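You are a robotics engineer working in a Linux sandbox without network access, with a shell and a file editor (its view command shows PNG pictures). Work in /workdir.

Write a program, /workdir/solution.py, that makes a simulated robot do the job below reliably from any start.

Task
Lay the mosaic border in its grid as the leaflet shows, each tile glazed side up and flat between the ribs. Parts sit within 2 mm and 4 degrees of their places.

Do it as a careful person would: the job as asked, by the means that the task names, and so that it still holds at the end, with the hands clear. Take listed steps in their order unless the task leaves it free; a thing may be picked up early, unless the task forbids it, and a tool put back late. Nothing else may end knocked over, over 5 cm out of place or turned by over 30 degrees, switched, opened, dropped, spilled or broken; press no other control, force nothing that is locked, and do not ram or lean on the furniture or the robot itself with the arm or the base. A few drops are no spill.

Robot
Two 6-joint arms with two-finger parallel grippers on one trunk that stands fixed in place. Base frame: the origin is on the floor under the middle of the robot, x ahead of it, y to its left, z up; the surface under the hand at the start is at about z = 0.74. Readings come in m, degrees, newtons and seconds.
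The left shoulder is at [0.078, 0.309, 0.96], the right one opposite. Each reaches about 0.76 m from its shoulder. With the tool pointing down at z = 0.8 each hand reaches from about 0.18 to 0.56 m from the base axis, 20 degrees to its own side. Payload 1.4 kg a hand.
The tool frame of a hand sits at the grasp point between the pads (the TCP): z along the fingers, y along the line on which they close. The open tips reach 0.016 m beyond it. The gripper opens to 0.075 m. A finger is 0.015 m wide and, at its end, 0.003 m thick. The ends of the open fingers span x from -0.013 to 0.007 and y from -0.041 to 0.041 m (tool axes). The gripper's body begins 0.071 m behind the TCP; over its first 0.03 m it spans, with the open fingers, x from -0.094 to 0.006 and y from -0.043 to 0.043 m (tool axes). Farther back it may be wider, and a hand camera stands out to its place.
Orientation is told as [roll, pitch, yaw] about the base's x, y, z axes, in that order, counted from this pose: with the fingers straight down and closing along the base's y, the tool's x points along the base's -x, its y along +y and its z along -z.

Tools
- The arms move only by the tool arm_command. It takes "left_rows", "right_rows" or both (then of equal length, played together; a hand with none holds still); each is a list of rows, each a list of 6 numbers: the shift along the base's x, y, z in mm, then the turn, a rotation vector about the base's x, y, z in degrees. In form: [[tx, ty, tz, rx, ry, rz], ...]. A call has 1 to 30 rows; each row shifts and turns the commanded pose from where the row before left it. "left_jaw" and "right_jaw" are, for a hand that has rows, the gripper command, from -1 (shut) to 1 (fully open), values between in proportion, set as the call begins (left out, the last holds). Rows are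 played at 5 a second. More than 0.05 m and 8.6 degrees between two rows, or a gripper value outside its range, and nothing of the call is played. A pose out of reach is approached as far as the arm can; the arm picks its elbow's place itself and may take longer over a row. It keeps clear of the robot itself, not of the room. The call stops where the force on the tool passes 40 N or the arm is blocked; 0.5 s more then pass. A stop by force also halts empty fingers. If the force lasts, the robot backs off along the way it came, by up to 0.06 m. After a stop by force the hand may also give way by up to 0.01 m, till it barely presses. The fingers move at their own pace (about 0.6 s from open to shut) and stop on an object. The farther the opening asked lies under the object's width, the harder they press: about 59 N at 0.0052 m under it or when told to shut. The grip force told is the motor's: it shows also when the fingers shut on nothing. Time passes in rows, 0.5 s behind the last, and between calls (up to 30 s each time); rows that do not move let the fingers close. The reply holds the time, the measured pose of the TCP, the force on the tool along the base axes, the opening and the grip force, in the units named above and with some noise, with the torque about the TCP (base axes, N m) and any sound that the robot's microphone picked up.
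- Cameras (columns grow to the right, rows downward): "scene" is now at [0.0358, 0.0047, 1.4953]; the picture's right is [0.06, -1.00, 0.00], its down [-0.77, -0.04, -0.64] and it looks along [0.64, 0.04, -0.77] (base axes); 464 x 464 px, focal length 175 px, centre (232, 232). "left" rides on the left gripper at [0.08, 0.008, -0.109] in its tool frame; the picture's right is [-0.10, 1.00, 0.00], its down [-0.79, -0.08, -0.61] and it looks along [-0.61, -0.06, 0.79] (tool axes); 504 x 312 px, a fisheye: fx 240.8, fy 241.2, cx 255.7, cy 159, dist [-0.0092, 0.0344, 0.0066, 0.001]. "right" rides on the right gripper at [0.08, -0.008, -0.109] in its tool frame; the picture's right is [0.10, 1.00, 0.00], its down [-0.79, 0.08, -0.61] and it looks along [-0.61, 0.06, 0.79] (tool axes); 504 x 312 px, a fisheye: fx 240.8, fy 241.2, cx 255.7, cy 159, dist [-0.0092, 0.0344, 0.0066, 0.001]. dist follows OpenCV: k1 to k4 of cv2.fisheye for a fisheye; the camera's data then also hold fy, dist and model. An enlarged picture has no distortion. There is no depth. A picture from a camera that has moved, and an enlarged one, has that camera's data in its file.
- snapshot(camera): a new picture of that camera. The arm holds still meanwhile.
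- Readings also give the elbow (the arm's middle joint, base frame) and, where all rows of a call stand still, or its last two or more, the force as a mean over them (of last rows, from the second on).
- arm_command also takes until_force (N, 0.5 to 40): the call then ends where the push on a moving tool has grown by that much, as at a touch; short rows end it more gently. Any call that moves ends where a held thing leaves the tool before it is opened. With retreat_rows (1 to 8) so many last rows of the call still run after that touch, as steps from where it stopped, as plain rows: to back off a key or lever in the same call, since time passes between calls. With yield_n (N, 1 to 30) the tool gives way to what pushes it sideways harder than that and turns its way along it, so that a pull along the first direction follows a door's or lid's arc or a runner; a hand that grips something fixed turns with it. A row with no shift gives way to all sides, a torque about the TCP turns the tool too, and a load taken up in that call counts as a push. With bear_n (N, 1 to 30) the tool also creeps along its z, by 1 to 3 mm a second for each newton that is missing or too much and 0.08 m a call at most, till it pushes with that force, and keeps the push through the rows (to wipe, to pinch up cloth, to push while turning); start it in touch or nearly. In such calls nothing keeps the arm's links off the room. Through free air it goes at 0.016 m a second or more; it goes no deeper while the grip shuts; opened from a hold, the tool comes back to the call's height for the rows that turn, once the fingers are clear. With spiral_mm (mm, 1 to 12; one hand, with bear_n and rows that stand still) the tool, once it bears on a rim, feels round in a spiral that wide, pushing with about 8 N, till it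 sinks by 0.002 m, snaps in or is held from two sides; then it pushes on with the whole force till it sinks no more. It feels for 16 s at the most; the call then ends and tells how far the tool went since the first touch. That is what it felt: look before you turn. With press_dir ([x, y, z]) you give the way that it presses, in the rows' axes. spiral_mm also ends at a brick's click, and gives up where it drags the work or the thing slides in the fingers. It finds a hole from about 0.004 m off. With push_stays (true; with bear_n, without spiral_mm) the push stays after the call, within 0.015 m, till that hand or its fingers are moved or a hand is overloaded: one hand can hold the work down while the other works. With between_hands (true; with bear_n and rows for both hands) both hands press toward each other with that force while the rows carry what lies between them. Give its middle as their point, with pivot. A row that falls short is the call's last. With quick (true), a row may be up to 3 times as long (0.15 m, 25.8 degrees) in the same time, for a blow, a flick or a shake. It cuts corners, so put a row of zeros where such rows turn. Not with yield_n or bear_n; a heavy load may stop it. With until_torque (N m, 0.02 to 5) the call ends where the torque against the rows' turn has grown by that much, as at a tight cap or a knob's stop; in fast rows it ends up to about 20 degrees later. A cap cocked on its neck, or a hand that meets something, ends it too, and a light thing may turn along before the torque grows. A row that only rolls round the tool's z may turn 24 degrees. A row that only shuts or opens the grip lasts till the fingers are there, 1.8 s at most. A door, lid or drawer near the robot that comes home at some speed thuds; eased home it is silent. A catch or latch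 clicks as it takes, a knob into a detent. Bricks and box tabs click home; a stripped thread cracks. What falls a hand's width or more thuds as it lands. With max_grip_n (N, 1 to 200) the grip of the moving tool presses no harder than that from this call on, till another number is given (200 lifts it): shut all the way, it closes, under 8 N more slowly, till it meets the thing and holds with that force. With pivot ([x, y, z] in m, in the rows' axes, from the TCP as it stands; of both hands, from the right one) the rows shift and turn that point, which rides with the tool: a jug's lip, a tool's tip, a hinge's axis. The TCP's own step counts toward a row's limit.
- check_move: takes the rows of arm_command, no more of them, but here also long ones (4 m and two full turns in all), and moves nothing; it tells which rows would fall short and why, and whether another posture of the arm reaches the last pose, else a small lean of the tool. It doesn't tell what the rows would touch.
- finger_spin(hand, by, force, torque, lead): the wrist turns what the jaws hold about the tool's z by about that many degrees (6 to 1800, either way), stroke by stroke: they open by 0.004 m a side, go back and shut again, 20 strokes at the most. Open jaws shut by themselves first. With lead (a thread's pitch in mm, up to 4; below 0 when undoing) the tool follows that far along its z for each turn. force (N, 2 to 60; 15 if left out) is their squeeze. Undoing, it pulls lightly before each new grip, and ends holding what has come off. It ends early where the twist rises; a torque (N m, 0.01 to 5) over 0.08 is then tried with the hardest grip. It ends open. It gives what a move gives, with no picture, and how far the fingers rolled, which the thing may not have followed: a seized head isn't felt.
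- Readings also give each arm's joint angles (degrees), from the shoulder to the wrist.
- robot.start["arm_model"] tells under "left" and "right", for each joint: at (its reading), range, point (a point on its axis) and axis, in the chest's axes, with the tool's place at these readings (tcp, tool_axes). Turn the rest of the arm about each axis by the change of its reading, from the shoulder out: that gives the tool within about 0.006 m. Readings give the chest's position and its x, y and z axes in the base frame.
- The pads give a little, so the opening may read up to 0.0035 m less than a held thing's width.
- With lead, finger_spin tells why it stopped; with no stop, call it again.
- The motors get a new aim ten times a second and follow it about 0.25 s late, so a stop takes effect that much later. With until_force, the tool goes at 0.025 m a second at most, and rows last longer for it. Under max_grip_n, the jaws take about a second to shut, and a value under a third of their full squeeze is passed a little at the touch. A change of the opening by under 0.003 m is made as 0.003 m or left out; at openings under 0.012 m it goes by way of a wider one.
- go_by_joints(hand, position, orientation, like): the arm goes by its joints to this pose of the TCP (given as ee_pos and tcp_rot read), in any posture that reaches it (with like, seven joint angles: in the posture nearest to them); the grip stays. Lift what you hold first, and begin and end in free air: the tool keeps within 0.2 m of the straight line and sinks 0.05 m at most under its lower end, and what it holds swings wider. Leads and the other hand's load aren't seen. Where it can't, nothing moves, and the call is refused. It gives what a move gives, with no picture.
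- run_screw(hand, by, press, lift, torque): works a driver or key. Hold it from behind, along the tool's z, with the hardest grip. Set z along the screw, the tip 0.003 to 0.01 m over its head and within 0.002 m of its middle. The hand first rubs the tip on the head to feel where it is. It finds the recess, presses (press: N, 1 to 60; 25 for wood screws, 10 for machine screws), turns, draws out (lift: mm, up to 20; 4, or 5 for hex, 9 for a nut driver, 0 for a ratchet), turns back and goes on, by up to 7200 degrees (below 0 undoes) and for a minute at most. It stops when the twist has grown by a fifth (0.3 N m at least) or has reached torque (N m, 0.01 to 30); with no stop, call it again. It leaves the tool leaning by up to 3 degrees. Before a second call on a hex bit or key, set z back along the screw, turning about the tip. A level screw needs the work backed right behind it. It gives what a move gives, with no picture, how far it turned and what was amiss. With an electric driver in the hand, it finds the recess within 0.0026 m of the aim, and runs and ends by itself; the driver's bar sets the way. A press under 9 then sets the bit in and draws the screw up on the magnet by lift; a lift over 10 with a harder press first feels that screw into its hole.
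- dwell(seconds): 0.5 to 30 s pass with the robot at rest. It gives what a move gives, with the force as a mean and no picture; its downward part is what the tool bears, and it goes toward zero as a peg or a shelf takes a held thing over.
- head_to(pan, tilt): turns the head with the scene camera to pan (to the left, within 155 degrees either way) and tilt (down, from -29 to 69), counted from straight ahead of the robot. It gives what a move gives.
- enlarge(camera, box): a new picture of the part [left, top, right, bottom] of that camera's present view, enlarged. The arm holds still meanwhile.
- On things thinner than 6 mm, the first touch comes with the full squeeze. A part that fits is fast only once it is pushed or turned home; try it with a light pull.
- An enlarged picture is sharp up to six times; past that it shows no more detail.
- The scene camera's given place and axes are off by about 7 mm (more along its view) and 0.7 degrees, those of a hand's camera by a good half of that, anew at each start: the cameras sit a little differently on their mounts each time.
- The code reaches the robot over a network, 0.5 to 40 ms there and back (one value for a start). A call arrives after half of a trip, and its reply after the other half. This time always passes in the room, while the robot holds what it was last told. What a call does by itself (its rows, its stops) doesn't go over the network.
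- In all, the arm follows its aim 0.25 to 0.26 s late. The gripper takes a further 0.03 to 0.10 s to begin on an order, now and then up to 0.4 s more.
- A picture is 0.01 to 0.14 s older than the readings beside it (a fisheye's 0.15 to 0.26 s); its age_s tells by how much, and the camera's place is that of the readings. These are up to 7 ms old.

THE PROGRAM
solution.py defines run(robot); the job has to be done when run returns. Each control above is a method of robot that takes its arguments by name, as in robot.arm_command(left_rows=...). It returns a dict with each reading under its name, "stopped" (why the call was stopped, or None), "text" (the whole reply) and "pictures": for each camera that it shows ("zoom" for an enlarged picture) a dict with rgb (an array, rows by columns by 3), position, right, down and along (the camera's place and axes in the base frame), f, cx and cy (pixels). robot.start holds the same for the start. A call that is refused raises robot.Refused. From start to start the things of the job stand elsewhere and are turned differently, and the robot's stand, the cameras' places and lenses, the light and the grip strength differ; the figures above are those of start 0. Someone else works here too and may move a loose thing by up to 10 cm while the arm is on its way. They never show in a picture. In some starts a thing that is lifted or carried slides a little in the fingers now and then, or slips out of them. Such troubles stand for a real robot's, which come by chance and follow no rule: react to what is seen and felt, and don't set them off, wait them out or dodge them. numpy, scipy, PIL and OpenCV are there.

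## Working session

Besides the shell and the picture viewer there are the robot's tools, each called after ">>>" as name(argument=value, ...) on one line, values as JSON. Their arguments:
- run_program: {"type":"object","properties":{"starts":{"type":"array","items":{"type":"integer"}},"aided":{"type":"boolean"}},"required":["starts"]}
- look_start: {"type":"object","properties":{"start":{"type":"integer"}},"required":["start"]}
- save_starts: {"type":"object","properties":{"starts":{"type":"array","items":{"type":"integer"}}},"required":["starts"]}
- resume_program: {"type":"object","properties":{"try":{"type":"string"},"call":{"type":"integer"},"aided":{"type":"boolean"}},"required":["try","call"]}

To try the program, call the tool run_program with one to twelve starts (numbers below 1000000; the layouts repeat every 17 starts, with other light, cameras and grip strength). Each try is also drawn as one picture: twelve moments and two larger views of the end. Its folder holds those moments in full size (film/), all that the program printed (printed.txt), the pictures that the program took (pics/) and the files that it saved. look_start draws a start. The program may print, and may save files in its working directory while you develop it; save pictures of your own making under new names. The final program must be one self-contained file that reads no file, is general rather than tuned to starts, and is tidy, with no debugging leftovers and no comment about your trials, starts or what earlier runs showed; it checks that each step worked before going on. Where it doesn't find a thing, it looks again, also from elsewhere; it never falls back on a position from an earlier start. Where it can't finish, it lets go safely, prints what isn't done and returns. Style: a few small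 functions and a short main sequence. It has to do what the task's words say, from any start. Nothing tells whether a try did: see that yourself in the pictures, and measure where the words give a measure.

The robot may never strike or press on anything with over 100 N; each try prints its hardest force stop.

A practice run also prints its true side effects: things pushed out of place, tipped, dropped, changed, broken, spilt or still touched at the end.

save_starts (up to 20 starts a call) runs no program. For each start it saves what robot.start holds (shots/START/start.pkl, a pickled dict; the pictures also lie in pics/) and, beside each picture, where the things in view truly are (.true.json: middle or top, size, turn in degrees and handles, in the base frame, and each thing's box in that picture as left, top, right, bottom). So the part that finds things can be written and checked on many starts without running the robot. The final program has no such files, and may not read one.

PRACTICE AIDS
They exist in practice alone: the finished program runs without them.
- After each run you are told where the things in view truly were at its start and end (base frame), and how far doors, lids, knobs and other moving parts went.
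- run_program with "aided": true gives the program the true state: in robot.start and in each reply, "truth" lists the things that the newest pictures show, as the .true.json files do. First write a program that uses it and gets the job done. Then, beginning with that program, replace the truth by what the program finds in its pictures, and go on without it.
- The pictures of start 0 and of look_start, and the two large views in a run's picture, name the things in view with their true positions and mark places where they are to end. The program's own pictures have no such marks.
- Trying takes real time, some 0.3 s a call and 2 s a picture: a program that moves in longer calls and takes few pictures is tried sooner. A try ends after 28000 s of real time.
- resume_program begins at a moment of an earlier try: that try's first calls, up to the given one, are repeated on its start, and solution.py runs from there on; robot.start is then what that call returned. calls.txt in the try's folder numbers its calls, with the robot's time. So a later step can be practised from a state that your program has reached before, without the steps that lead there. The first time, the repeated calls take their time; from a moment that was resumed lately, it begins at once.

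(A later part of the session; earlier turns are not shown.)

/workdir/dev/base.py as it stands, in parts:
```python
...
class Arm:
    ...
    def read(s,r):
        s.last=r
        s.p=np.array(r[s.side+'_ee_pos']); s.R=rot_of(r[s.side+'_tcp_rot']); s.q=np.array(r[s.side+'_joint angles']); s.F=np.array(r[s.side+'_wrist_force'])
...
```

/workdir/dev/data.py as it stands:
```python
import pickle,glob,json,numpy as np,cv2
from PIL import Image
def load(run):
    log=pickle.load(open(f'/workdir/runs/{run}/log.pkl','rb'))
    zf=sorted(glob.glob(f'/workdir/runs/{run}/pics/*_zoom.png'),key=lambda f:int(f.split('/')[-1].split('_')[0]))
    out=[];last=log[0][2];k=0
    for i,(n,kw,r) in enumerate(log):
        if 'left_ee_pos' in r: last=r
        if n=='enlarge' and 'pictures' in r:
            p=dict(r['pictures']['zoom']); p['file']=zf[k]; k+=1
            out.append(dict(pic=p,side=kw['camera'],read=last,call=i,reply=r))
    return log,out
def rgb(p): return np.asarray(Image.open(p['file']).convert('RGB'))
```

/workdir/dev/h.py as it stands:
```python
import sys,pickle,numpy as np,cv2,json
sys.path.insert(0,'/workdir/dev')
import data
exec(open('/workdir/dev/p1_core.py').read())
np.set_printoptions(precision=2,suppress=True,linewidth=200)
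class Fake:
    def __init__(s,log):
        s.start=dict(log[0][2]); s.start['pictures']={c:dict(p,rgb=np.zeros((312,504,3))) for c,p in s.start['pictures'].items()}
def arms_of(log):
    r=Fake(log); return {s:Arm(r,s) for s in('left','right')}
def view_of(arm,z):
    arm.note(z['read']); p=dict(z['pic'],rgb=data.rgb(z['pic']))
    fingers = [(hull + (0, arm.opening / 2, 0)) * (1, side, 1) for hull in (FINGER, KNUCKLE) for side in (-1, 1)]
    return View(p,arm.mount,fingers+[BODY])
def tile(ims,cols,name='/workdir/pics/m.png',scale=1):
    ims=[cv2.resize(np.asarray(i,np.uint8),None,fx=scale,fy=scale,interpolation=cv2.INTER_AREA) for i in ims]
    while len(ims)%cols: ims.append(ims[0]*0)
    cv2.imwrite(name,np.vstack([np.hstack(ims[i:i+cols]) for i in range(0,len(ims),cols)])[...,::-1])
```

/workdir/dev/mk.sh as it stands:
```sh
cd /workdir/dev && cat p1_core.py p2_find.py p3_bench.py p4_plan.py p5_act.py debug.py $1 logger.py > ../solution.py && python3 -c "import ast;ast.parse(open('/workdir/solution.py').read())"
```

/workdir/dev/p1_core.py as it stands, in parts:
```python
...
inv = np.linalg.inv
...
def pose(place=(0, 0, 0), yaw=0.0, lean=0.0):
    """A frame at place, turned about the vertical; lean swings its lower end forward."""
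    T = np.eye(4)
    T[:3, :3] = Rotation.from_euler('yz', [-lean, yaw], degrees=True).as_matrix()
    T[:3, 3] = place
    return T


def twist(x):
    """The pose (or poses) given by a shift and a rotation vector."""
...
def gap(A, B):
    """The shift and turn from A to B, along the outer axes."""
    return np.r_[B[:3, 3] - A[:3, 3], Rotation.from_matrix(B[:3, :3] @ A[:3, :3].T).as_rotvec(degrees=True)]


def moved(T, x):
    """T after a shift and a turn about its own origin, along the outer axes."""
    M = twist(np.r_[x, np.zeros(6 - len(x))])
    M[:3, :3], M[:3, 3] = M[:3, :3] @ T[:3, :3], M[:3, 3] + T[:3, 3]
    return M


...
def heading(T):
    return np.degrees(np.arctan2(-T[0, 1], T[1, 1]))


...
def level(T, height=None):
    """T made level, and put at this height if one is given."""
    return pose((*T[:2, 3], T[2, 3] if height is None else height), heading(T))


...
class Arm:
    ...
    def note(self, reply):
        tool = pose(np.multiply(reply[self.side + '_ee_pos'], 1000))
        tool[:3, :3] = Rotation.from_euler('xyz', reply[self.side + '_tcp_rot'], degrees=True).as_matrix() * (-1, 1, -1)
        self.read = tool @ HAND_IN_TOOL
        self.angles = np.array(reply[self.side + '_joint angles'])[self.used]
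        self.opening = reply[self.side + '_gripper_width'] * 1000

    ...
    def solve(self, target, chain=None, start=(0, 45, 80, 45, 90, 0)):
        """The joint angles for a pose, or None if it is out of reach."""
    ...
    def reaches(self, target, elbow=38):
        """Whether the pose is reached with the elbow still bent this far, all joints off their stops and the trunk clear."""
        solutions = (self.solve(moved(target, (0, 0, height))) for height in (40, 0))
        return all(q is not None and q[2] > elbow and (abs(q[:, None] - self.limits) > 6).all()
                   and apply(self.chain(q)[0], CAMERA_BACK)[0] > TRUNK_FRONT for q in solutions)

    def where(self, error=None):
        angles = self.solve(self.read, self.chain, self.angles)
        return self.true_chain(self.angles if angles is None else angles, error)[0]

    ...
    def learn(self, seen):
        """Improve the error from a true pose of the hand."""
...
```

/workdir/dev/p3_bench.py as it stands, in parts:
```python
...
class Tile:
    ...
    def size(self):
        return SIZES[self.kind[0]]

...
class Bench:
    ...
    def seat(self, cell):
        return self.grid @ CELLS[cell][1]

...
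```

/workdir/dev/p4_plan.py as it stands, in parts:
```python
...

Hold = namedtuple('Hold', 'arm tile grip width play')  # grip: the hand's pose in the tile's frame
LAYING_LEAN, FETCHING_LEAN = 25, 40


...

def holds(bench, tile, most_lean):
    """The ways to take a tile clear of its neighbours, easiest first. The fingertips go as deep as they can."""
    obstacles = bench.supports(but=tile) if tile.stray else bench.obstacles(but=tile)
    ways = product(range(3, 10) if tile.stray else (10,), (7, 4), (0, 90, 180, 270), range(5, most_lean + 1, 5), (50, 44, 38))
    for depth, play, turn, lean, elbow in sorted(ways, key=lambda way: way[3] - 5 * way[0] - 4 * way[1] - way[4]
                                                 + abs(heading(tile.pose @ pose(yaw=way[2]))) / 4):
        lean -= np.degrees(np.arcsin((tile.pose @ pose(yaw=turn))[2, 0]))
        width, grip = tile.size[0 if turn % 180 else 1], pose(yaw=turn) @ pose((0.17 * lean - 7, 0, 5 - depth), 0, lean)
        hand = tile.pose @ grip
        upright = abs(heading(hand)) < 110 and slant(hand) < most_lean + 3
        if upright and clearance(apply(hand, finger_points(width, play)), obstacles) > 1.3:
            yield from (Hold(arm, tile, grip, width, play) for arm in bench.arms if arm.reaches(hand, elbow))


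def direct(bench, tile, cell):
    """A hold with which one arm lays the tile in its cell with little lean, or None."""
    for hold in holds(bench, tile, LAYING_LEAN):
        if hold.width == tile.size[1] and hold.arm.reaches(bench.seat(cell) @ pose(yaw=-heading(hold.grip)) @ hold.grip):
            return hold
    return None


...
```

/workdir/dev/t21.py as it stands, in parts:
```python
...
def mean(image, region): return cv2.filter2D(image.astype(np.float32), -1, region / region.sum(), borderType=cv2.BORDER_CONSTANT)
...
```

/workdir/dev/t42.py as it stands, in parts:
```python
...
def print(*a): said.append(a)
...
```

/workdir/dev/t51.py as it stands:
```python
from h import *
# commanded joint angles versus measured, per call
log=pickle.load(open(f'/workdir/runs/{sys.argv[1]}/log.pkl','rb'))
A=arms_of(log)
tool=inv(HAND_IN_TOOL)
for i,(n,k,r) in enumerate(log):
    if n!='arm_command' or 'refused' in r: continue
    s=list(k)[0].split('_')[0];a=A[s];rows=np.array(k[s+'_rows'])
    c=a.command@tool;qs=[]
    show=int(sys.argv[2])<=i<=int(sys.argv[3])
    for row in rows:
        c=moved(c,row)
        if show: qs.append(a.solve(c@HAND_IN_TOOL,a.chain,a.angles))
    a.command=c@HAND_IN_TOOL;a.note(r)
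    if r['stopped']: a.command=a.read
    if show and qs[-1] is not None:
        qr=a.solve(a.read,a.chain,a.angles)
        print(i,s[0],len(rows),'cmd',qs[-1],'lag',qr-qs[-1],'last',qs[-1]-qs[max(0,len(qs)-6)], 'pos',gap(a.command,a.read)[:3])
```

View /workdir/pics/m.png

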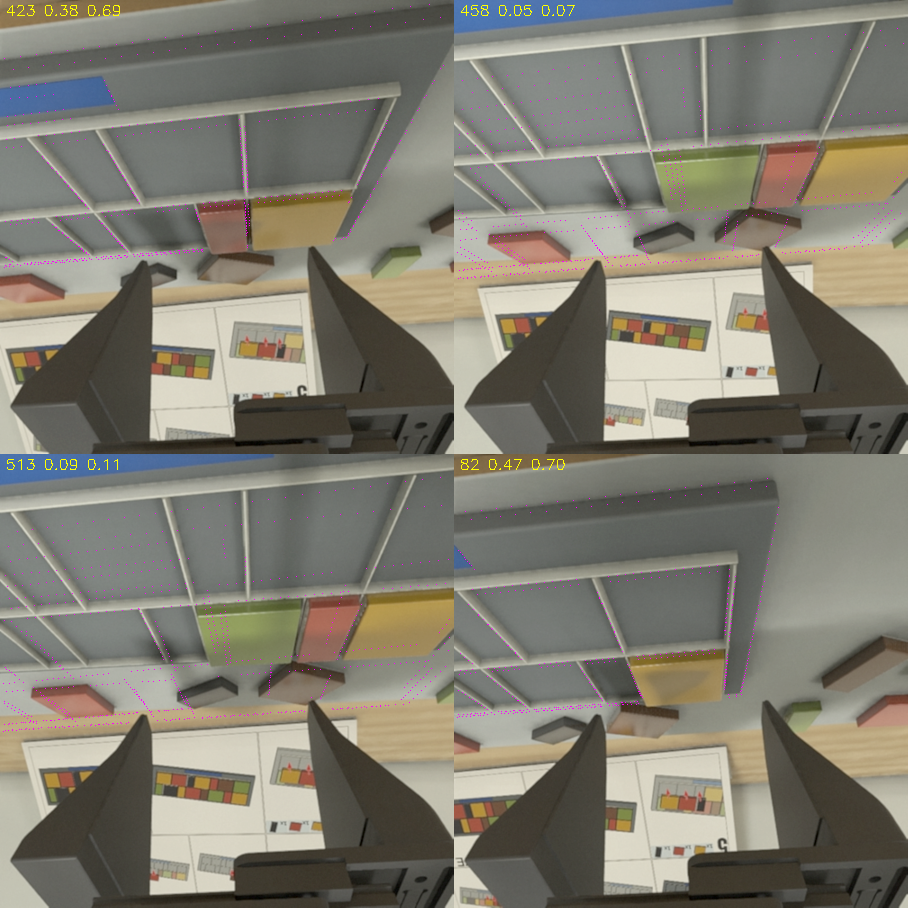

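```bash
cd /workdir/dev; python3 t51.py 025_start202 452 460;python3 t51.py 025_start202 419 424; cat > t53.py <<'E'
from h import *
import glob
for d in sorted(glob.glob('/workdir/runs/025_start*')):
    log=pickle.load(open(d+'/log.pkl','rb'));A=arms_of(log);out=[]
    for i,(n,k,r) in enumerate(log):
        if n=='arm_command' and 'refused' not in r:
            for a in A.values(): a.note(r)
        if n=='enlarge':
            a=A[k['camera']];p=r['pictures']['zoom']
            e=np.multiply(p['position'],1000)-(a.read@a.mount)[:3,3]
            out.append((i,np.linalg.norm(e),e,p.get('age_s')))
    print(d,np.percentile([o[1] for o in out],[50,90,99]),[(o[0],o[2].round(1).tolist()) for o in out if o[1]>1])
print(log[-3][2].keys()); print([l for l in log if l[0]=='enlarge'][5])
E
python3 t53.py
```

```text
452 l 11 cmd [38.99 72.2  30.33 62.45 98.19 39.25] lag [-0.02 -2.96  7.34 -4.15 -0.11 -0.35] last [ 0.4  -0.69  3.24 -2.96  0.4   0.4 ] pos [-4.71  3.86 -6.56]
454 l 4 cmd [38.99 72.2  30.33 62.45 98.19 39.25] lag [-0.05 -2.75  6.18 -3.74 -0.13 -0.29] last [0. 0. 0. 0. 0. 0.] pos [-2.18  2.14 -2.97]
455 l 4 cmd [38.99 75.5  17.68 71.81 98.19 39.25] lag [-0.13 -6.45 13.82 -8.19 -0.11 -0.37] last [ -0.     3.   -10.06   7.06  -0.    -0.  ] pos [-0.56  1.96 -3.53]
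456 l 8 cmd [ 46.77  40.31  91.25  15.43 116.14  41.12] lag [ 0.28 -0.42  1.89 -0.45  0.22  0.02] last [  3.39  -6.91  17.9  -18.03   7.63   0.18] pos [-7.19  5.   -6.12]
457 l 4 cmd [ 46.77  40.31  91.25  15.43 116.14  41.12] lag [ 0.23 -0.52  1.83 -1.49  0.12 -0.08] last [0. 0. 0. 0. 0. 0.] pos [-3.77  1.65 -3.13]
459 l 2 cmd [ 46.77  39.15  90.34  17.5  116.14  41.12] lag [ 0.24 -0.21  2.   -1.97  0.13 -0.07] last [0. 0. 0. 0. 0. 0.] pos [-3.67  1.35 -6.08]
460 l 10 cmd [37.89 15.76 88.23 61.08 97.82 37.53] lag [-0.31 -0.63  2.37 -2.05 -0.   -0.33] last [-2.99 -4.66 -3.25 13.15 -4.98 -2.16] pos [ 0.04  2.79 -6.74]
419 l 4 cmd [34.47 68.78 38.88 62.   94.58 34.56] lag [-0.08 -2.31  5.17 -3.16 -0.1  -0.36] last [0. 0. 0. 0. 0. 0.] pos [-2.98  2.83 -2.68]
420 l 4 cmd [34.47 68.67 31.86 69.13 94.58 34.56] lag [-0.18 -3.21  6.98 -4.61 -0.21 -0.42] last [-0.    0.17 -5.15  4.98 -0.    0.  ] pos [-0.66  2.01 -2.8 ]
421 l 9 cmd [ 43.1   35.1  100.56   9.91 114.48  37.55] lag [-0.12 -0.2   1.01 -1.2  -0.24 -0.31] last [  3.25  -5.71  15.75 -17.88   7.29   0.22] pos [-0.64  1.19 -1.96]
422 l 4 cmd [ 43.1   35.1  100.56   9.91 114.48  37.55] lag [-0.22 -0.24  1.15 -1.18 -0.29 -0.34] last [0. 0. 0. 0. 0. 0.] pos [-0.77  2.42 -2.47]
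/workdir/runs/025_start200 [0.48 0.85 1.21] [(31, [-0.8, 0.1, 1.1]), (189, [-0.4, 0.1, 0.9]), (196, [-0.2, -0.1, 1.0]), (197, [-0.3, -0.1, 1.0]), (252, [-0.4, 0.1, 1.1]), (253, [-0.4, 0.1, 1.0]), (304, [-0.3, -0.2, 1.0]), (305, [-0.3, -0.2, 1.0]), (407, [-0.3, 0.2, 1.0]), (408, [-1.1, -1.0, -0.1]), (555, [-0.1, -0.3, 1.0]), (556, [-0.1, -0.3, 1.0]), (676, [-0.4, 0.0, 1.0]), (677, [-0.4, 0.0, 1.0])]
/workdir/runs/025_start201 [0.39 0.76 1.1 ] [(144, [-0.2, -1.1, 0.2]), (166, [-0.6, -1.0, 0.1]), (178, [-0.4, -1.0, -0.0]), (180, [-0.3, -0.9, -0.6]), (196, [-0.5, -0.9, -0.4]), (504, [-0.4, -0.9, 0.0]), (508, [-0.7, -0.8, -0.2]), (516, [-0.5, -1.0, -0.5]), (518, [-0.3, -1.0, 0.2]), (1068, [-0.6, -0.8, -0.6]), (1339, [-0.5, -0.9, -0.5]), (1349, [-0.4, -0.9, -0.5])]
/workdir/runs/025_start202 [0.34 0.59 1.4 ] [(334, [0.4, 0.9, -0.3]), (531, [-1.0, -0.6, 0.1]), (533, [-1.1, -0.7, -0.3]), (535, [-1.0, -0.7, 0.0]), (668, [-0.7, 1.0, -1.3]), (759, [0.6, -1.4, 0.0]), (761, [0.6, -1.2, -0.1]), (763, [0.3, -1.4, -0.0]), (767, [0.7, -1.2, 0.0]), (1034, [-1.2, -0.7, -0.1]), (1036, [-1.0, -0.7, -0.1]), (1038, [-1.4, -0.4, -0.1]), (1042, [-1.3, -0.5, -0.2])]
/workdir/runs/025_start203 [0.51 1.01 1.83] [(30, [-1.0, -0.2, 0.7]), (42, [-0.6, -0.1, 0.9]), (144, [1.0, 0.4, -0.2]), (146, [0.9, 0.3, -0.2]), (150, [1.0, 0.1, -0.0]), (196, [-0.6, 0.0, 0.9]), (201, [-0.7, 0.2, 0.8]), (202, [-0.7, 0.2, 0.8]), (272, [-0.8, 0.2, 0.5]), (299, [-1.7, 0.5, 0.1]), (301, [-2.0, 0.5, 0.2]), (303, [-1.5, 0.4, 0.2]), (307, [-2.0, 0.5, 0.1]), (320, [-0.6, 0.1, 0.8]), (321, [-0.6, 0.1, 0.8]), (411, [-0.8, 0.5, 0.5]), (413, [-1.0, 0.7, 0.2]), (418, [-1.0, 0.4, 0.6]), (466, [-0.6, 0.4, 1.1]), (467, [-0.6, 0.4, 1.0]), (581, [-0.6, 0.0, 0.8]), (582, [-0.6, 0.0, 0.8])]
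/workdir/runs/025_start204 [0.37 0.61 0.9 ] []
/workdir/runs/025_start205 [0.39 0.64 0.94] [(99, [-1.0, 0.3, -0.1])]
dict_keys(['stopped', 'text', 'clock', 'left_ee_pos', 'left_tcp_rot', 'left_wrist_force', 'left_mean force', 'left_ft_torque', 'left_gripper_width', 'left_grip_force', 'left_joint angles', 'left_elbow', 'right_ee_pos', 'right_tcp_rot', 'right_wrist_force', 'right_mean force', 'right_ft_torque', 'right_gripper_width', 'right_grip_force', 'right_joint angles', 'right_elbow', "right joints allow a turn about the tool's z of", 'chest position', 'chest axes', 'truth', 'pictures'])
('enlarge', {'camera': 'left', 'box': [133.4976600983522, 0.0, 385.662830426493, 252.16517032814073]}, {'stopped': None, 'text': '1.53 times; it has an f, cx and cy of its own', '1.53 times; it has an f, cx and cy of its own': '', 'truth': [{'name': 'mosaic grid', 'centre': [0.46, -0.02, 0.756], 'size': [0.332, 0.13, 0.015], 'yaw': -90.0, 'tilt': 0, 'foot_top_z': [0.749, 0.763]}, {'name': 'square mosaic tile', 'centre': [0.505, -0.242, 0.754], 'size': [0.048, 0.048, 0.01], 'yaw': -89.0, 'tilt': 0, 'foot_top_z': [0.749, 0.759]}, {'name': 'narrow mosaic tile', 'centre': [0.439, 0.266, 0.754], 'size': [0.022, 0.048, 0.01], 'yaw': -165.0, 'tilt': 0, 'foot_top_z': [0.749, 0.759]}, {'name': 'square mosaic tile', 'centre': [0.589, -0.324, 0.754], 'size': [0.048, 0.048, 0.01], 'yaw': -91.0, 'tilt': 0, 'foot_top_z': [0.749, 0.759]}, {'name': 'narrow mosaic tile', 'centre': [0.505, 0.202, 0.754], 'size': [0.022, 0.048, 0.01], 'yaw': -86.0, 'tilt': 0, 'foot_top_z': [0.749, 0.759]}, {'name': 'square mosaic tile', 'centre': [0.587, -0.12, 0.754], 'size': [0.048, 0.048, 0.01], 'yaw': -87.0, 'tilt': 0, 'foot_top_z': [0.749, 0.759]}, {'name': 'narrow mosaic tile', 'centre': [0.421, -0.324, 0.754], 'size':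 [0.022, 0.048, 0.01], 'yaw': -87.0, 'tilt': 0, 'foot_top_z': [0.749, 0.759]}, {'name': 'square mosaic tile', 'centre': [0.505, -0.324, 0.754], 'size': [0.048, 0.048, 0.01], 'yaw': -91.0, 'tilt': 0, 'foot_top_z': [0.749, 0.759]}, {'name': 'narrow mosaic tile', 'centre': [0.589, 0.202, 0.754], 'size': [0.022, 0.048, 0.01], 'yaw': -90.0, 'tilt': 0, 'foot_top_z': [0.749, 0.759]}, {'name': 'square mosaic tile', 'centre': [0.507, 0.27, 0.754], 'size': [0.048, 0.048, 0.01], 'yaw': -39.0, 'tilt': 0, 'foot_top_z': [0.749, 0.759]}, {'name': 'square mosaic tile', 'centre': [0.587, 0.08, 0.754], 'size': [0.048, 0.048, 0.01], 'yaw': -94.0, 'tilt': 0, 'foot_top_z': [0.749, 0.759]}, {'name': 'narrow mosaic tile', 'centre': [0.421, -0.242, 0.754], 'size': [0.022, 0.048, 0.01], 'yaw': -90.0, 'tilt': 0, 'foot_top_z': [0.749, 0.759]}, {'name': 'square mosaic tile', 'centre': [0.435, 0.186, 0.754], 'size': [0.048, 0.048, 0.01], 'yaw': 173.0, 'tilt': 0, 'foot_top_z': [0.749, 0.759]}, {'name': 'narrow mosaic tile', 'centre': [0.587, -0.02, 0.754], 'size': [0.022, 0.048, 0.01], 'yaw': -87.0, 'tilt': 0, 'foot_top_z': [0.749, 0.759]}, {'name': 'square mosaic tile', 'centre': [0.589, 0.284, 0.754], 'size': [0.048, 0.048, 0.01], 'yaw': -93.0, 'tilt': 0, 'foot_top_z': [0.749, 0.759]}, {'name': 'square mosaic tile', 'centre': [0.582, -0.254, 0.754], 'size': [0.048, 0.048, 0.01], 'yaw': 70.0, 'tilt': 0, 'foot_top_z': [0.749, 0.759]}], 'pictures': {'zoom': {'position': array([0.37, 0.11, 0.92]), 'right': array([0.1 , 0.99, 0.06]), 'down': array([ 0.62, -0.11,  0.78]), 'along': array([ 0.78, -0.04, -0.63]), 'f': 369.3, 'cx': 242.4, 'cy': 327.7, 'age_s': 0.207}}})
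```

```bash
cd /workdir/dev; cat > t54.py <<'E'
from h import *
import glob,re,os
out=[];picks=[]
for d in sorted(glob.glob('/workdir/runs/02[0-5]_start*'))+sorted(glob.glob('/workdir/runs/01[5-9]_start*')):
    if not os.path.exists(d+'/log.pkl') or not os.path.exists(d+'/debug.txt'): continue
    log=pickle.load(open(d+'/log.pkl','rb'));A=arms_of(log)
    L=open(d+'/debug.txt').read().split('\n');lean=None;land=None;n=0;slid=[]
    for i,l in enumerate(L):
        m=re.match(r'(\d+) PLAN (\d+) .* (direct|table) (\w+) \[(.*?)\]',l)
        if m: lean=round(-float(m[5].split()[4])/5)*5;side=m[4];n=0;slid=[];cell=int(m[2])
        m=re.match(r'(\d+)\s+held \[(.*)\] (\S+) (\S+)',l)
        if m: land=int(m[1])-1;n+=1;slid.append(float(m[4]))
        m=re.match(r'(\d+) LAID (\d+) \((.*?)\)',l)
        if m and land:
            a=A[side];a.note(log[land][2])
            es=[]
            for ln in (lean,15,25,30):
                T=moved(a.read,(0,0,40,0,-(ln-lean),0));q=a.solve(T,a.chain);es.append(q[2] if q is not None else 0)
            out.append((lean,n,max(slid),m[3]!='0, 0',a.angles[2],*es));land=None
out=np.array(out,float)
for ln in (5,10,15,20,25):
    k=out[:,0]==ln
    print(ln,k.sum(),'landings',out[k,1].mean().round(2),'slid',np.percentile(out[k,2],[50,90,100]),'on rib',out[k,3].sum())
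print('elbow now',np.percentile(out[:,4],[0,2,5,10,25,50]))
for j,nm in enumerate(('own+40','15','25','30')): print(nm,np.percentile(out[:,5+j],[0,2,5,10,25,50]))
E
python3 t54.py; cat t23.py
```

```text
5 82 landings 4.65 slid [0.34 0.51 0.72] on rib 5.0
10 16 landings 5.94 slid [0.35 0.58 0.82] on rib 1.0
15 11 landings 5.73 slid [0.32 0.42 0.5 ] on rib 0.0
20 15 landings 6.13 slid [0.42 0.52 0.67] on rib 1.0
25 16 landings 5.31 slid [0.34 0.42 0.52] on rib 0.0
elbow now [36.8  41.07 42.39 43.39 50.55 62.25]
own+40 [25.36 32.63 34.7  36.17 44.57 57.97]
15 [ 0.    0.    0.   42.43 59.58 73.52]
25 [32.69 38.6  50.73 65.08 77.98 89.47]
30 [47.38 52.03 61.61 73.38 85.56 96.42]
from h import *
import time,glob
DEBUG=0
for p in('p2_find','p3_bench','p4_plan'): exec(open(p+'.py').read())
COL={(589,304):'red',(589,222):'green',(505,304):'green',(505,222):'brown',(421,304):'red',(421,222):'yellow',(587,100):'brown',(587,0):'black',(587,-100):'red',(589,-222):'yellow',(589,-304):'green',(505,-222):'yellow',(505,-304):'black',(421,-222):'red',(421,-304):'yellow'}
NAME=dict(Y='yellow',R='red',G='green',B='brown',K='black');PAT=[(s,NAME[c]) for (s,_),c in zip(CELLS,'YRGBRYKGGBRYKRY')]
class R: pass
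for st in range(17):
    r=R();r.start=pickle.load(open(f'/workdir/shots/{st}/start.pkl','rb'));b=Bench(r)
    tr=json.load(open(f'/workdir/shots/{st}/pics/000_scene.true.json'));tr=tr if isinstance(tr,list) else tr['things']
    g=[t for t in tr if 'grid' in t['name']][0];b.grid=b.mat=G=pose((g['centre'][0]*1000+3.4,g['centre'][1]*1000,759),g['yaw']+90)
    for t in tr:
        if 'tile' in t['name']:
            P=pose(np.multiply(t['centre'],1000),t['yaw']+90);c=min(COL.items(),key=lambda kv:np.linalg.norm(np.subtract(kv[0],apply(inv(G),P[:3,3])[:2]+(463.4,0))))[1]
            b.loose.append(Tile((t['name'].split()[0],c),P))
    out=[];t0=time.time();n=len(b.loose)
    for cell,kind in enumerate(PAT):
        ts=sorted([t for t in b.loose if t.kind==kind],key=lambda t:apart(t.pose,G@CELLS[cell][1]))
        if not ts: out.append('?');continue
        p=next(filter(None,(direct(b,t,cell) for t in ts)),None);tag='';p=p and (p,None)
        if not p: p=next(filter(None,(by_way_of_table(b,t,cell) for t in ts)),None);tag='*'
        if not p: out.append('NONE');continue
        h=p[0];lean=round(np.degrees(np.arccos(h.grip[2,2])));out.append(f"{tag}{h.arm.side[0]}{lean}"+(f"y{heading(h.tile.pose@h.grip):.0f}" if abs(heading(h.tile.pose@h.grip))>30 else '')+(f'p{h.play:.0f}' if h.play<7 else '')+(f'@{p[1][1,3]:.0f}' if tag and abs(p[1][1,3])!=60 else ''))
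        b.loose.remove(h.tile);b.laid[cell]=h.tile
    print(st,n,round(G[1,3]),' '.join(out),round(time.time()-t0))
```

```bash
cd /workdir/dev; cat > t55.py <<'E'
from h import *
import glob,re,os,copy
tot={0:[],1:[]}
for d in sorted(glob.glob('/workdir/runs/025_start*')):
    log=pickle.load(open(d+'/log.pkl','rb'));A=arms_of(log);B=None
    L=open(d+'/debug.txt').read().split('\n');G=None;res=[];first=True
    def side(c):
        s=log[c][1]['camera'];r=[x for x in log[c-3:c] if x[0]=='arm_command'][-1][2]
        A[s].note(r)
        if B: B[s].note(r)
        return s
    for i,l in enumerate(L):
        m=re.match(r'(\d+)\s+found grid \[(.*)\] (\S+)',l)
        if m and B is None and float(m[3])>.55:
            s=side(int(m[1]));a=A[s];g=inv(a.where())@twist(np.array(m[2].split(),float))
            if G is None: G=level(a.where()@g,759)
            a.learn(G@inv(g))
        elif m: break
        if 'LEAFLET' in l: B={s:copy.copy(a) for s,a in A.items()}
        m=re.match(r'(\d+)\s+grid \[(.*)\] (\S+)',l)
        if m and float(m[3])>.4:
            s=side(int(m[1]));seen=moved(A[s].where(),np.array(m[2].split(),float))
            if B is None: A[s].learn(seen);continue
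            held='held' in L[i-1];last=not held or 'held' not in L[i+2]
            if last:
                res.append((held,*gap(A[s].where(),seen),*gap(B[s].where(),seen)))
                B[s].learn(seen)
    res=np.array(res)
    for h in (1,0):
        r=res[res[:,0]==h];tot[h].append(r)
        print(d[-8:],'lay' if h else 'see',len(r),'fixed',np.sqrt((r[:,1:7]**2).mean(0)),np.linalg.norm(r[:,1:4],axis=1).max().round(1),'learning',np.sqrt((r[:,7:]**2).mean(0)),np.linalg.norm(r[:,7:10],axis=1).max().round(1))
E
python3 t55.py
```

```text
start200 lay 15 fixed [1.23 3.42 1.95 0.17 0.15 0.22] 8.3 learning [1.12 2.06 0.97 0.1  0.13 0.18] 6.1
start200 see 16 fixed [1.41 1.72 2.24 0.23 0.13 0.15] 6.4 learning [1.3  1.46 1.5  0.19 0.11 0.16] 7.2
start201 lay 14 fixed [1.29 2.09 0.96 0.15 0.09 0.13] 4.5 learning [0.59 1.4  0.83 0.12 0.08 0.12] 2.7
start201 see 14 fixed [0.7  1.08 1.06 0.25 0.13 0.15] 2.6 learning [0.45 0.56 0.77 0.15 0.1  0.15] 2.1
start202 lay 6 fixed [3.96 5.23 1.07 0.18 0.23 0.17] 8.8 learning [2.98 2.78 1.34 0.14 0.12 0.18] 7.8
start202 see 2 fixed [3.34 0.44 0.6  0.13 0.21 0.35] 4.0 learning [2.43 0.17 0.34 0.14 0.21 0.35] 2.5
start203 lay 15 fixed [2.34 2.32 1.31 0.25 0.14 0.28] 6.6 learning [1.32 1.77 0.93 0.2  0.12 0.25] 4.9
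start203 see 15 fixed [0.9  1.01 2.11 0.24 0.13 0.27] 4.1 learning [0.73 0.98 0.92 0.19 0.13 0.17] 2.7
start204 lay 15 fixed [0.44 1.93 1.09 0.12 0.14 0.14] 3.8 learning [0.41 1.17 0.69 0.08 0.12 0.13] 2.4
start204 see 15 fixed [0.62 0.8  1.74 0.22 0.15 0.18] 3.6 learning [0.45 0.6  1.08 0.17 0.1  0.19] 2.1
start205 lay 15 fixed [0.78 2.42 1.3  0.08 0.13 0.16] 5.6 learning [0.55 1.61 0.88 0.09 0.13 0.14] 3.9
start205 see 15 fixed [1.47 0.84 1.62 0.2  0.12 0.16] 5.3 learning [1.16 0.72 1.15 0.15 0.13 0.17] 3.8
```

```bash
cd /workdir/dev; cat > t56.py <<'E'
import glob,re,os
from collections import Counter
rev=Counter();pk=Counter();sc=Counter()
for d in sorted(glob.glob('/workdir/runs/02[0-5]_start*'))+sorted(glob.glob('/workdir/runs/01[3-9]_start*')):
    if not os.path.exists(d+'/debug.txt'): continue
    col=None
    for l in open(d+'/debug.txt'):
        m=re.match(r"(\d+) PLAN (\d+) \('(\w+)', '(\w+)'\) (\w+)",l)
        if m: col=m[4];n=0;how=m[5]
        m=re.match(r"(\d+)\s+tile .* tips (\S+) ?(\w*)$",l)
        if m and col and how=='direct':
            t=float(m[2]);pk['high' if t>12 else 'low' if t>0.4 else 'held',col,m[3]]+=1
        m=re.match(r"(\d+)\s+review (\d+) \('(\w+)', '(\w+)'\) \[(.*)\] ?(\w*)",l)
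        if m: rev[m[4],m[6]]+=1
        m=re.match(r"\d+ TILES (.*)",l)
        if m: print(d[-13:],m[1])
print(rev);print(sorted(pk.items()))
E
python3 t56.py; sed -n '/LEAFLET/,/TILES/p' ../runs/025_start201/debug.txt | cut -c1-120
```

```text
ns/020_start2 15 Counter()
ns/020_start9 15 Counter()
ns/021_start5 15 Counter()
ns/022_start4 15 Counter()
ns/022_start7 15 Counter()
ns/023_start4 15 Counter()
ns/023_start7 15 Counter()
/025_start200 14 Counter({('square', 'yellow'): 1})
/025_start201 15 Counter({('square', 'red'): 1})
/025_start202 15 Counter()
/025_start203 15 Counter()
/025_start204 15 Counter()
/025_start205 15 Counter()
ns/016_start2 15
ns/016_start6 15
ns/017_start1 15
s/017_start11 15
s/017_start14 15
s/017_start16 15
ns/017_start4 15
ns/017_start6 15
s/018_start16 15 Counter()
s/019_start10 15 Counter()
ns/019_start3 15 Counter()
Counter({('yellow', 'yellow'): 45, ('red', 'red'): 34, ('green', 'green'): 27, ('black', 'black'): 18, ('brown', 'brown'): 18})
[(('held', 'black', ''), 2), (('held', 'black', 'black'), 17), (('held', 'black', 'brown'), 10), (('held', 'black', 'red'), 16), (('held', 'brown', ''), 5), (('held', 'brown', 'black'), 8), (('held', 'brown', 'brown'), 33), (('held', 'green', ''), 6), (('held', 'green', 'None'), 2), (('held', 'green', 'black'), 9), (('held', 'green', 'green'), 63), (('held', 'red', ''), 2), (('held', 'red', 'black'), 3), (('held', 'red', 'red'), 98), (('held', 'yellow', 'black'), 2), (('held', 'yellow', 'yellow'), 102), (('high', 'black', ''), 3), (('high', 'black', 'black'), 40), (('high', 'black', 'brown'), 10), (('high', 'black', 'red'), 13), (('high', 'brown', 'black'), 1), (('high', 'brown', 'brown'), 63), (('high', 'brown', 'green'), 1), (('high', 'green', ''), 2), (('high', 'green', 'black'), 2), (('high', 'green',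 'green'), 99), (('high', 'red', ''), 2), (('high', 'red', 'black'), 1), (('high', 'red', 'red'), 131), (('high', 'yellow', ''), 1), (('high', 'yellow', 'black'), 1), (('high', 'yellow', 'yellow'), 139), (('low', 'black', ''), 1), (('low', 'black', 'black'), 26), (('low', 'black', 'brown'), 10), (('low', 'black', 'red'), 11), (('low', 'black', 'yellow'), 1), (('low', 'brown', ''), 4), (('low', 'brown', 'black'), 3), (('low', 'brown', 'brown'), 46), (('low', 'green', ''), 4), (('low', 'green', 'None'), 1), (('low', 'green', 'black'), 7), (('low', 'green', 'green'), 73), (('low', 'red', ''), 1), (('low', 'red', 'black'), 2), (('low', 'red', 'red'), 101), (('low', 'yellow', 'black'), 2), (('low', 'yellow', 'yellow'), 107)]
30 LEAFLET True
33    scan ('square', 'yellow') [414.29 302.48 754.27  -2.4 ] 1.5 0.81
33    scan ('narrow', 'brown') [506.18 319.38 753.5  124.65] 0.88 0.86
33    scan ('narrow', 'red') [410.01 402.49 754.12 170.15] 0.71 0.53
33    scan ('narrow', 'red') [587.3  380.53 753.43 163.95] 0.55 0.18
33    scan ('narrow', 'green') [579.69 300.97 754.13  -0.86] 0.47 0.83
33    scan ('narrow', 'green') [499.48 370.45 753.75   0.88] 0.32 0.63
35    scan ('narrow', 'brown') [507.06 316.93 753.96 124.54] 0.96 0.81
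35    scan ('square', 'green') [500.45 380.65 754.1    0.37] 0.72 0.9
35    scan ('square', 'brown') [577.65 177.56 753.47  -3.97] 0.63 0.63
35    scan ('narrow', 'green') [582.02 297.97 754.    -0.92] 0.54 0.94
37    scan ('narrow', 'green') [582.39 298.45 753.84  -0.7 ] 0.59 0.9
37    scan ('square', 'red') [595.84 392.55 753.38  60.33] 0.45 0.8
39    scan ('square', 'brown') [579.97 175.28 753.46  -4.16] 0.76 0.83
39    scan ('narrow', 'black') [578.23  76.78 753.98   4.12] 0.53 0.6
41    scan ('square', 'yellow') [ 579.29 -148.28  754.96    1.09] 0.65 0.8
41    scan ('narrow', 'red') [566.17  -7.51 754.82  80.01] 0.38 0.57
44    scan ('square', 'yellow') [ 500.33 -158.12  753.87   60.17] 1.45 0.47
44    scan ('square', 'yellow') [ 572.9  -149.55  753.9     0.8 ] 0.97 0.41
44    scan ('square', 'green') [ 585.84 -212.78  753.6     2.34] 0.36 0.51
44    scan ('narrow', 'black') [ 502.72 -230.47  753.71   88.48] 0.28 0.39
46    scan ('square', 'red') [573.28 -12.23 754.04  79.76] 1.09 0.38
46    scan ('square', 'yellow') [ 572.94 -147.92  754.2     0.88] 0.97 0.45
46    scan ('square', 'black') [ 490.86 -228.85  752.42   -1.56] 0.63 0.6
46    scan ('narrow', 'brown') [602.12   0.88 754.07  11.15] 0.47 0.05
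46    scan ('square', 'green') [ 586.3  -211.78  753.49    2.69] 0.38 0.68
46    scan ('narrow', 'yellow') [ 433.62 -228.39  753.95  172.28] 0.32 0.1
48    scan ('narrow', 'yellow') [ 407.02 -227.    753.78    2.01] 1.47 0.49
48    scan ('narrow', 'red') [ 409.07 -145.12  753.62   -0.07] 1.07 0.72
48    scan ('square', 'yellow') [ 575.61 -146.62  753.28    0.84] 0.76 0.6
48 TILES 15 Counter({('square', 'red'): 1})
```

```bash
cd /workdir/dev; mkdir -p old/v24; cp p?_*.py old/v24/; python3 - <<'E'
import re
def sub(f,a,b):
    s=open(f).read();assert s.count(a)==1,(f,a,s.count(a));open(f,'w').write(s.replace(a,b))
sub('p4_plan.py',"Hold = namedtuple('Hold', 'arm tile grip width play')  # grip: the hand's pose in the tile's frame\nLAYING_LEAN, FETCHING_LEAN = 25, 40\n",
"Hold = namedtuple('Hold', 'arm tile grip width play elbow')  # grip: the hand's pose in the tile's frame\nLAYING_LEAN, FETCHING_LEAN = 25, 40\nLAYING_ELBOWS, FETCHING_ELBOWS = (58, 48), (58, 48, 38)  # an arm is the steadier the more its elbow is bent\n")
sub('p4_plan.py',"def holds(bench, tile, most_lean):","def holds(bench, tile, most_lean, elbows=FETCHING_ELBOWS):")
sub('p4_plan.py',"range(5, most_lean + 1, 5), (50, 44, 38))","range(5, most_lean + 1, 5), elbows)")
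sub('p4_plan.py',"- 4 * way[1] - way[4]\n","- 4 * way[1] - 1.7 * way[4]\n")
sub('p4_plan.py',"Hold(arm, tile, grip, width, play) for","Hold(arm, tile, grip, width, play, elbow) for")
sub('p4_plan.py',"""    for hold in holds(bench, tile, LAYING_LEAN):
        if hold.width == tile.size[1] and hold.arm.reaches(bench.seat(cell) @ pose(yaw=-heading(hold.grip)) @ hold.grip):
""","""    for hold in holds(bench, tile, LAYING_LEAN, LAYING_ELBOWS):
        over_cell = bench.seat(cell) @ pose(yaw=-heading(hold.grip)) @ hold.grip
        if hold.width == tile.size[1] and hold.arm.reaches(over_cell, hold.elbow):
""")
E
sed -i 's/^for st in range(17):/DX=float(sys.argv[1]) if len(sys.argv)>1 else 0\nfor st in range(17):/; s/b.grid=b.mat=G=pose((g\[.centre.\]\[0\]\*1000+3.4,/b.grid=b.mat=G=pose((g["centre"][0]*1000+3.4+DX,/; s/P=pose(np.multiply(t\[.centre.\],1000),/P=pose(np.multiply(t["centre"],1000)+(DX,0,0),/' t23.py; (python3 t23.py 0 > /tmp/a0.txt &  python3 t23.py 20 > /tmp/a20.txt; wait); cat /tmp/a0.txt /tmp/a20.txt
```

```text
0 15 -20 l10 l10 l20 l25 r25 r10 r5 *l25 *r25y40 l25 r15 r10 *r40 l25 r20 5
1 15 -20 l10 l10y-75 l15y-39 l25 r25 r10 r5 *l25 *r20 *l30 r15 r10 *r40 l25 r20 6
2 15 -20 l10 l10 l20 l25 r25 r10 r5 *l25 *r20 *l30 r15y-33 r10 *r35 l25 r20 6
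3 15 80 l5 l5 l5 l10 l25 r25 r20 *l20 *r25 l25 *r5 r25 *l35 *r40 r25 7
4 15 124 l5 l5 l10 l5 l25 *r5 r25 l25y31 *r25 l25 *r5y-44 *r10 l25 *l40 r25 9
5 15 -20 l10 l10y-60 l20 l25 r25 r10y90 r5 *l25 *r20 *l30 r15 r10 *r35 l25 r20 6
6 15 30 l5 l5 l10 l15y-79 l20 r15 r10 *l20 *r20 l25 r25y-84 r15 *l40 *r35 r25 7
7 15 -15 l10 l10 l15 l25 l25 r10 r5 *l25 *r20 *l30 r15 r10 *r40 *r30y58 r20 7
8 15 -70 l15 l20y-72 l25 *l5 r25 r5 r5 *l25 r25 *l40 r5 r5 *r35 *l20 r20 6
9 15 80 l5 l5 l5 l10 l25 r25 r20 *l20 *r25 l25 *r5y37 r25 *l35 *r40 *r30y43 8
10 15 -20 l10 l10 l20 l25y-54 r25 r10 r5 *l30y-47 *r20 *l30 r15 r10 *r40 l25 r20 6
11 15 130 l5 l5 l5 l5 l25 *r5y32 r25 l25 *r25 l20 l25 *r15 *l30 *l35y-44 *r30 8
12 15 -70 l15 l20 l25 *l5 r25 r5 r5 *l25 r25 *l35 r5 r5 *r35 *l20 r20 6
13 15 30 l5 l5 l10 l15 l20 r15 r10p4 *l20 *r20 l25 r25 r15 *l40 *r35 r25 6
14 15 80 l5 l5 l5 l10y-54 l25 r25 r20 *l20 *r25 l25 *r5 r25 *l35 *l40 r25 8
15 15 -70 l15 l20 l25 *l10 r25 r5y-73 r5 *l25 r25 *l35 r5 r5 *r30y32 *l20 r20 5
16 15 24 l5 l5 l10 l15y-71 l25 r15 r15 *l20 *r25 l25 r25y32 r15 *l40 *r35 r25 7
0 15 -20 l15 l15 l20 l25 *r35 r15 r10 *l30 *r35y40 *l35 r20 r10 *r40 *l25 r25 10
1 15 -20 l15 l15y-75 l20y-39 l25 *r35 r15 r10 *l30 *r25 *l35 r20 r10 *r40 *l25 r25 10
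2 15 -20 l15 l15 l20 l25 *r35 r15 r10 *l30 *r25 *l35 r20y-33 r10 *r35 *l25 r25 9
3 15 80 l5 l10 l10 l15 l25 r25 r25 *l25 *r25 l25 *r5 r25 *l40 *r40 *r30 10
4 15 124 l5 l5 l15 l10 *l40 *r5 r25 *l35y31 *r30 l25 *r5y-44 *r15 *l35 *l35 *r35 13
5 15 -20 l15 l15y-60 l20 l25 *r35 r15y90 r10 *l30 *r25 *l35 r20 r10 *r40 *l25 r25 9
6 15 30 l10 l10 l15 l20y-79 l25 r20 r15 *l25 *r25 l25 r25y-84 r20 *l40 *r40 r25 8
7 15 -15 l15 l15 l20 l25 *r40y58 r15 r10 *l30 *r25 *l35 r20 r15 *r40 *l30 r25 9
8 15 -70 l20 l25y-72 l25 *l10 r25 r10 r10 *l30 *r30 *l40 r10 r5 *r40 *l25 r25 8
9 15 80 l5 l10 l10 l15 *r40 r25 r25 *l25 *r25 l25 *r5y37 r25 *l40 *l35 *r35y43 10
10 15 -20 l15 l15 l20 l25y-54 *r35 r15 r10 *l40y-47 *r25 *l35 r20 r10 *r40 *l25 r25 9
11 15 130 l5 l5 l10 l10 l25 *r5y32 r25 l25 *r30 l25 l25 *r15 *l35 *l40y-44 *r35 10
12 15 -70 l20 l25 l25 *l10 *r35 r10 r10 *l30 r25 *l40 r10 r5 *r40 *l25 r25 9
13 15 30 l10 l10 l15 l20 l25 r20 r25 *l25 *r25 *l30 r25 r20 *l40 *r40 r25 9
14 15 80 l5 l10 l10 l15y-54 *l40 r25 r25 *l25 *r30 l25 *r5 *r15 *l40 *l35 *r30 12
15 15 -70 l20 l25 l25 *l10 r25 r10y-73 r10 *l30 r25 *l40 r10 r5 *r35y32 *l25 r25 6
16 15 24 l10 l10 l15 l20y-71 l25 r20 r15 *l25 *r30 *l30 r25y32 r20 *l40 *r40 r25 9
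```

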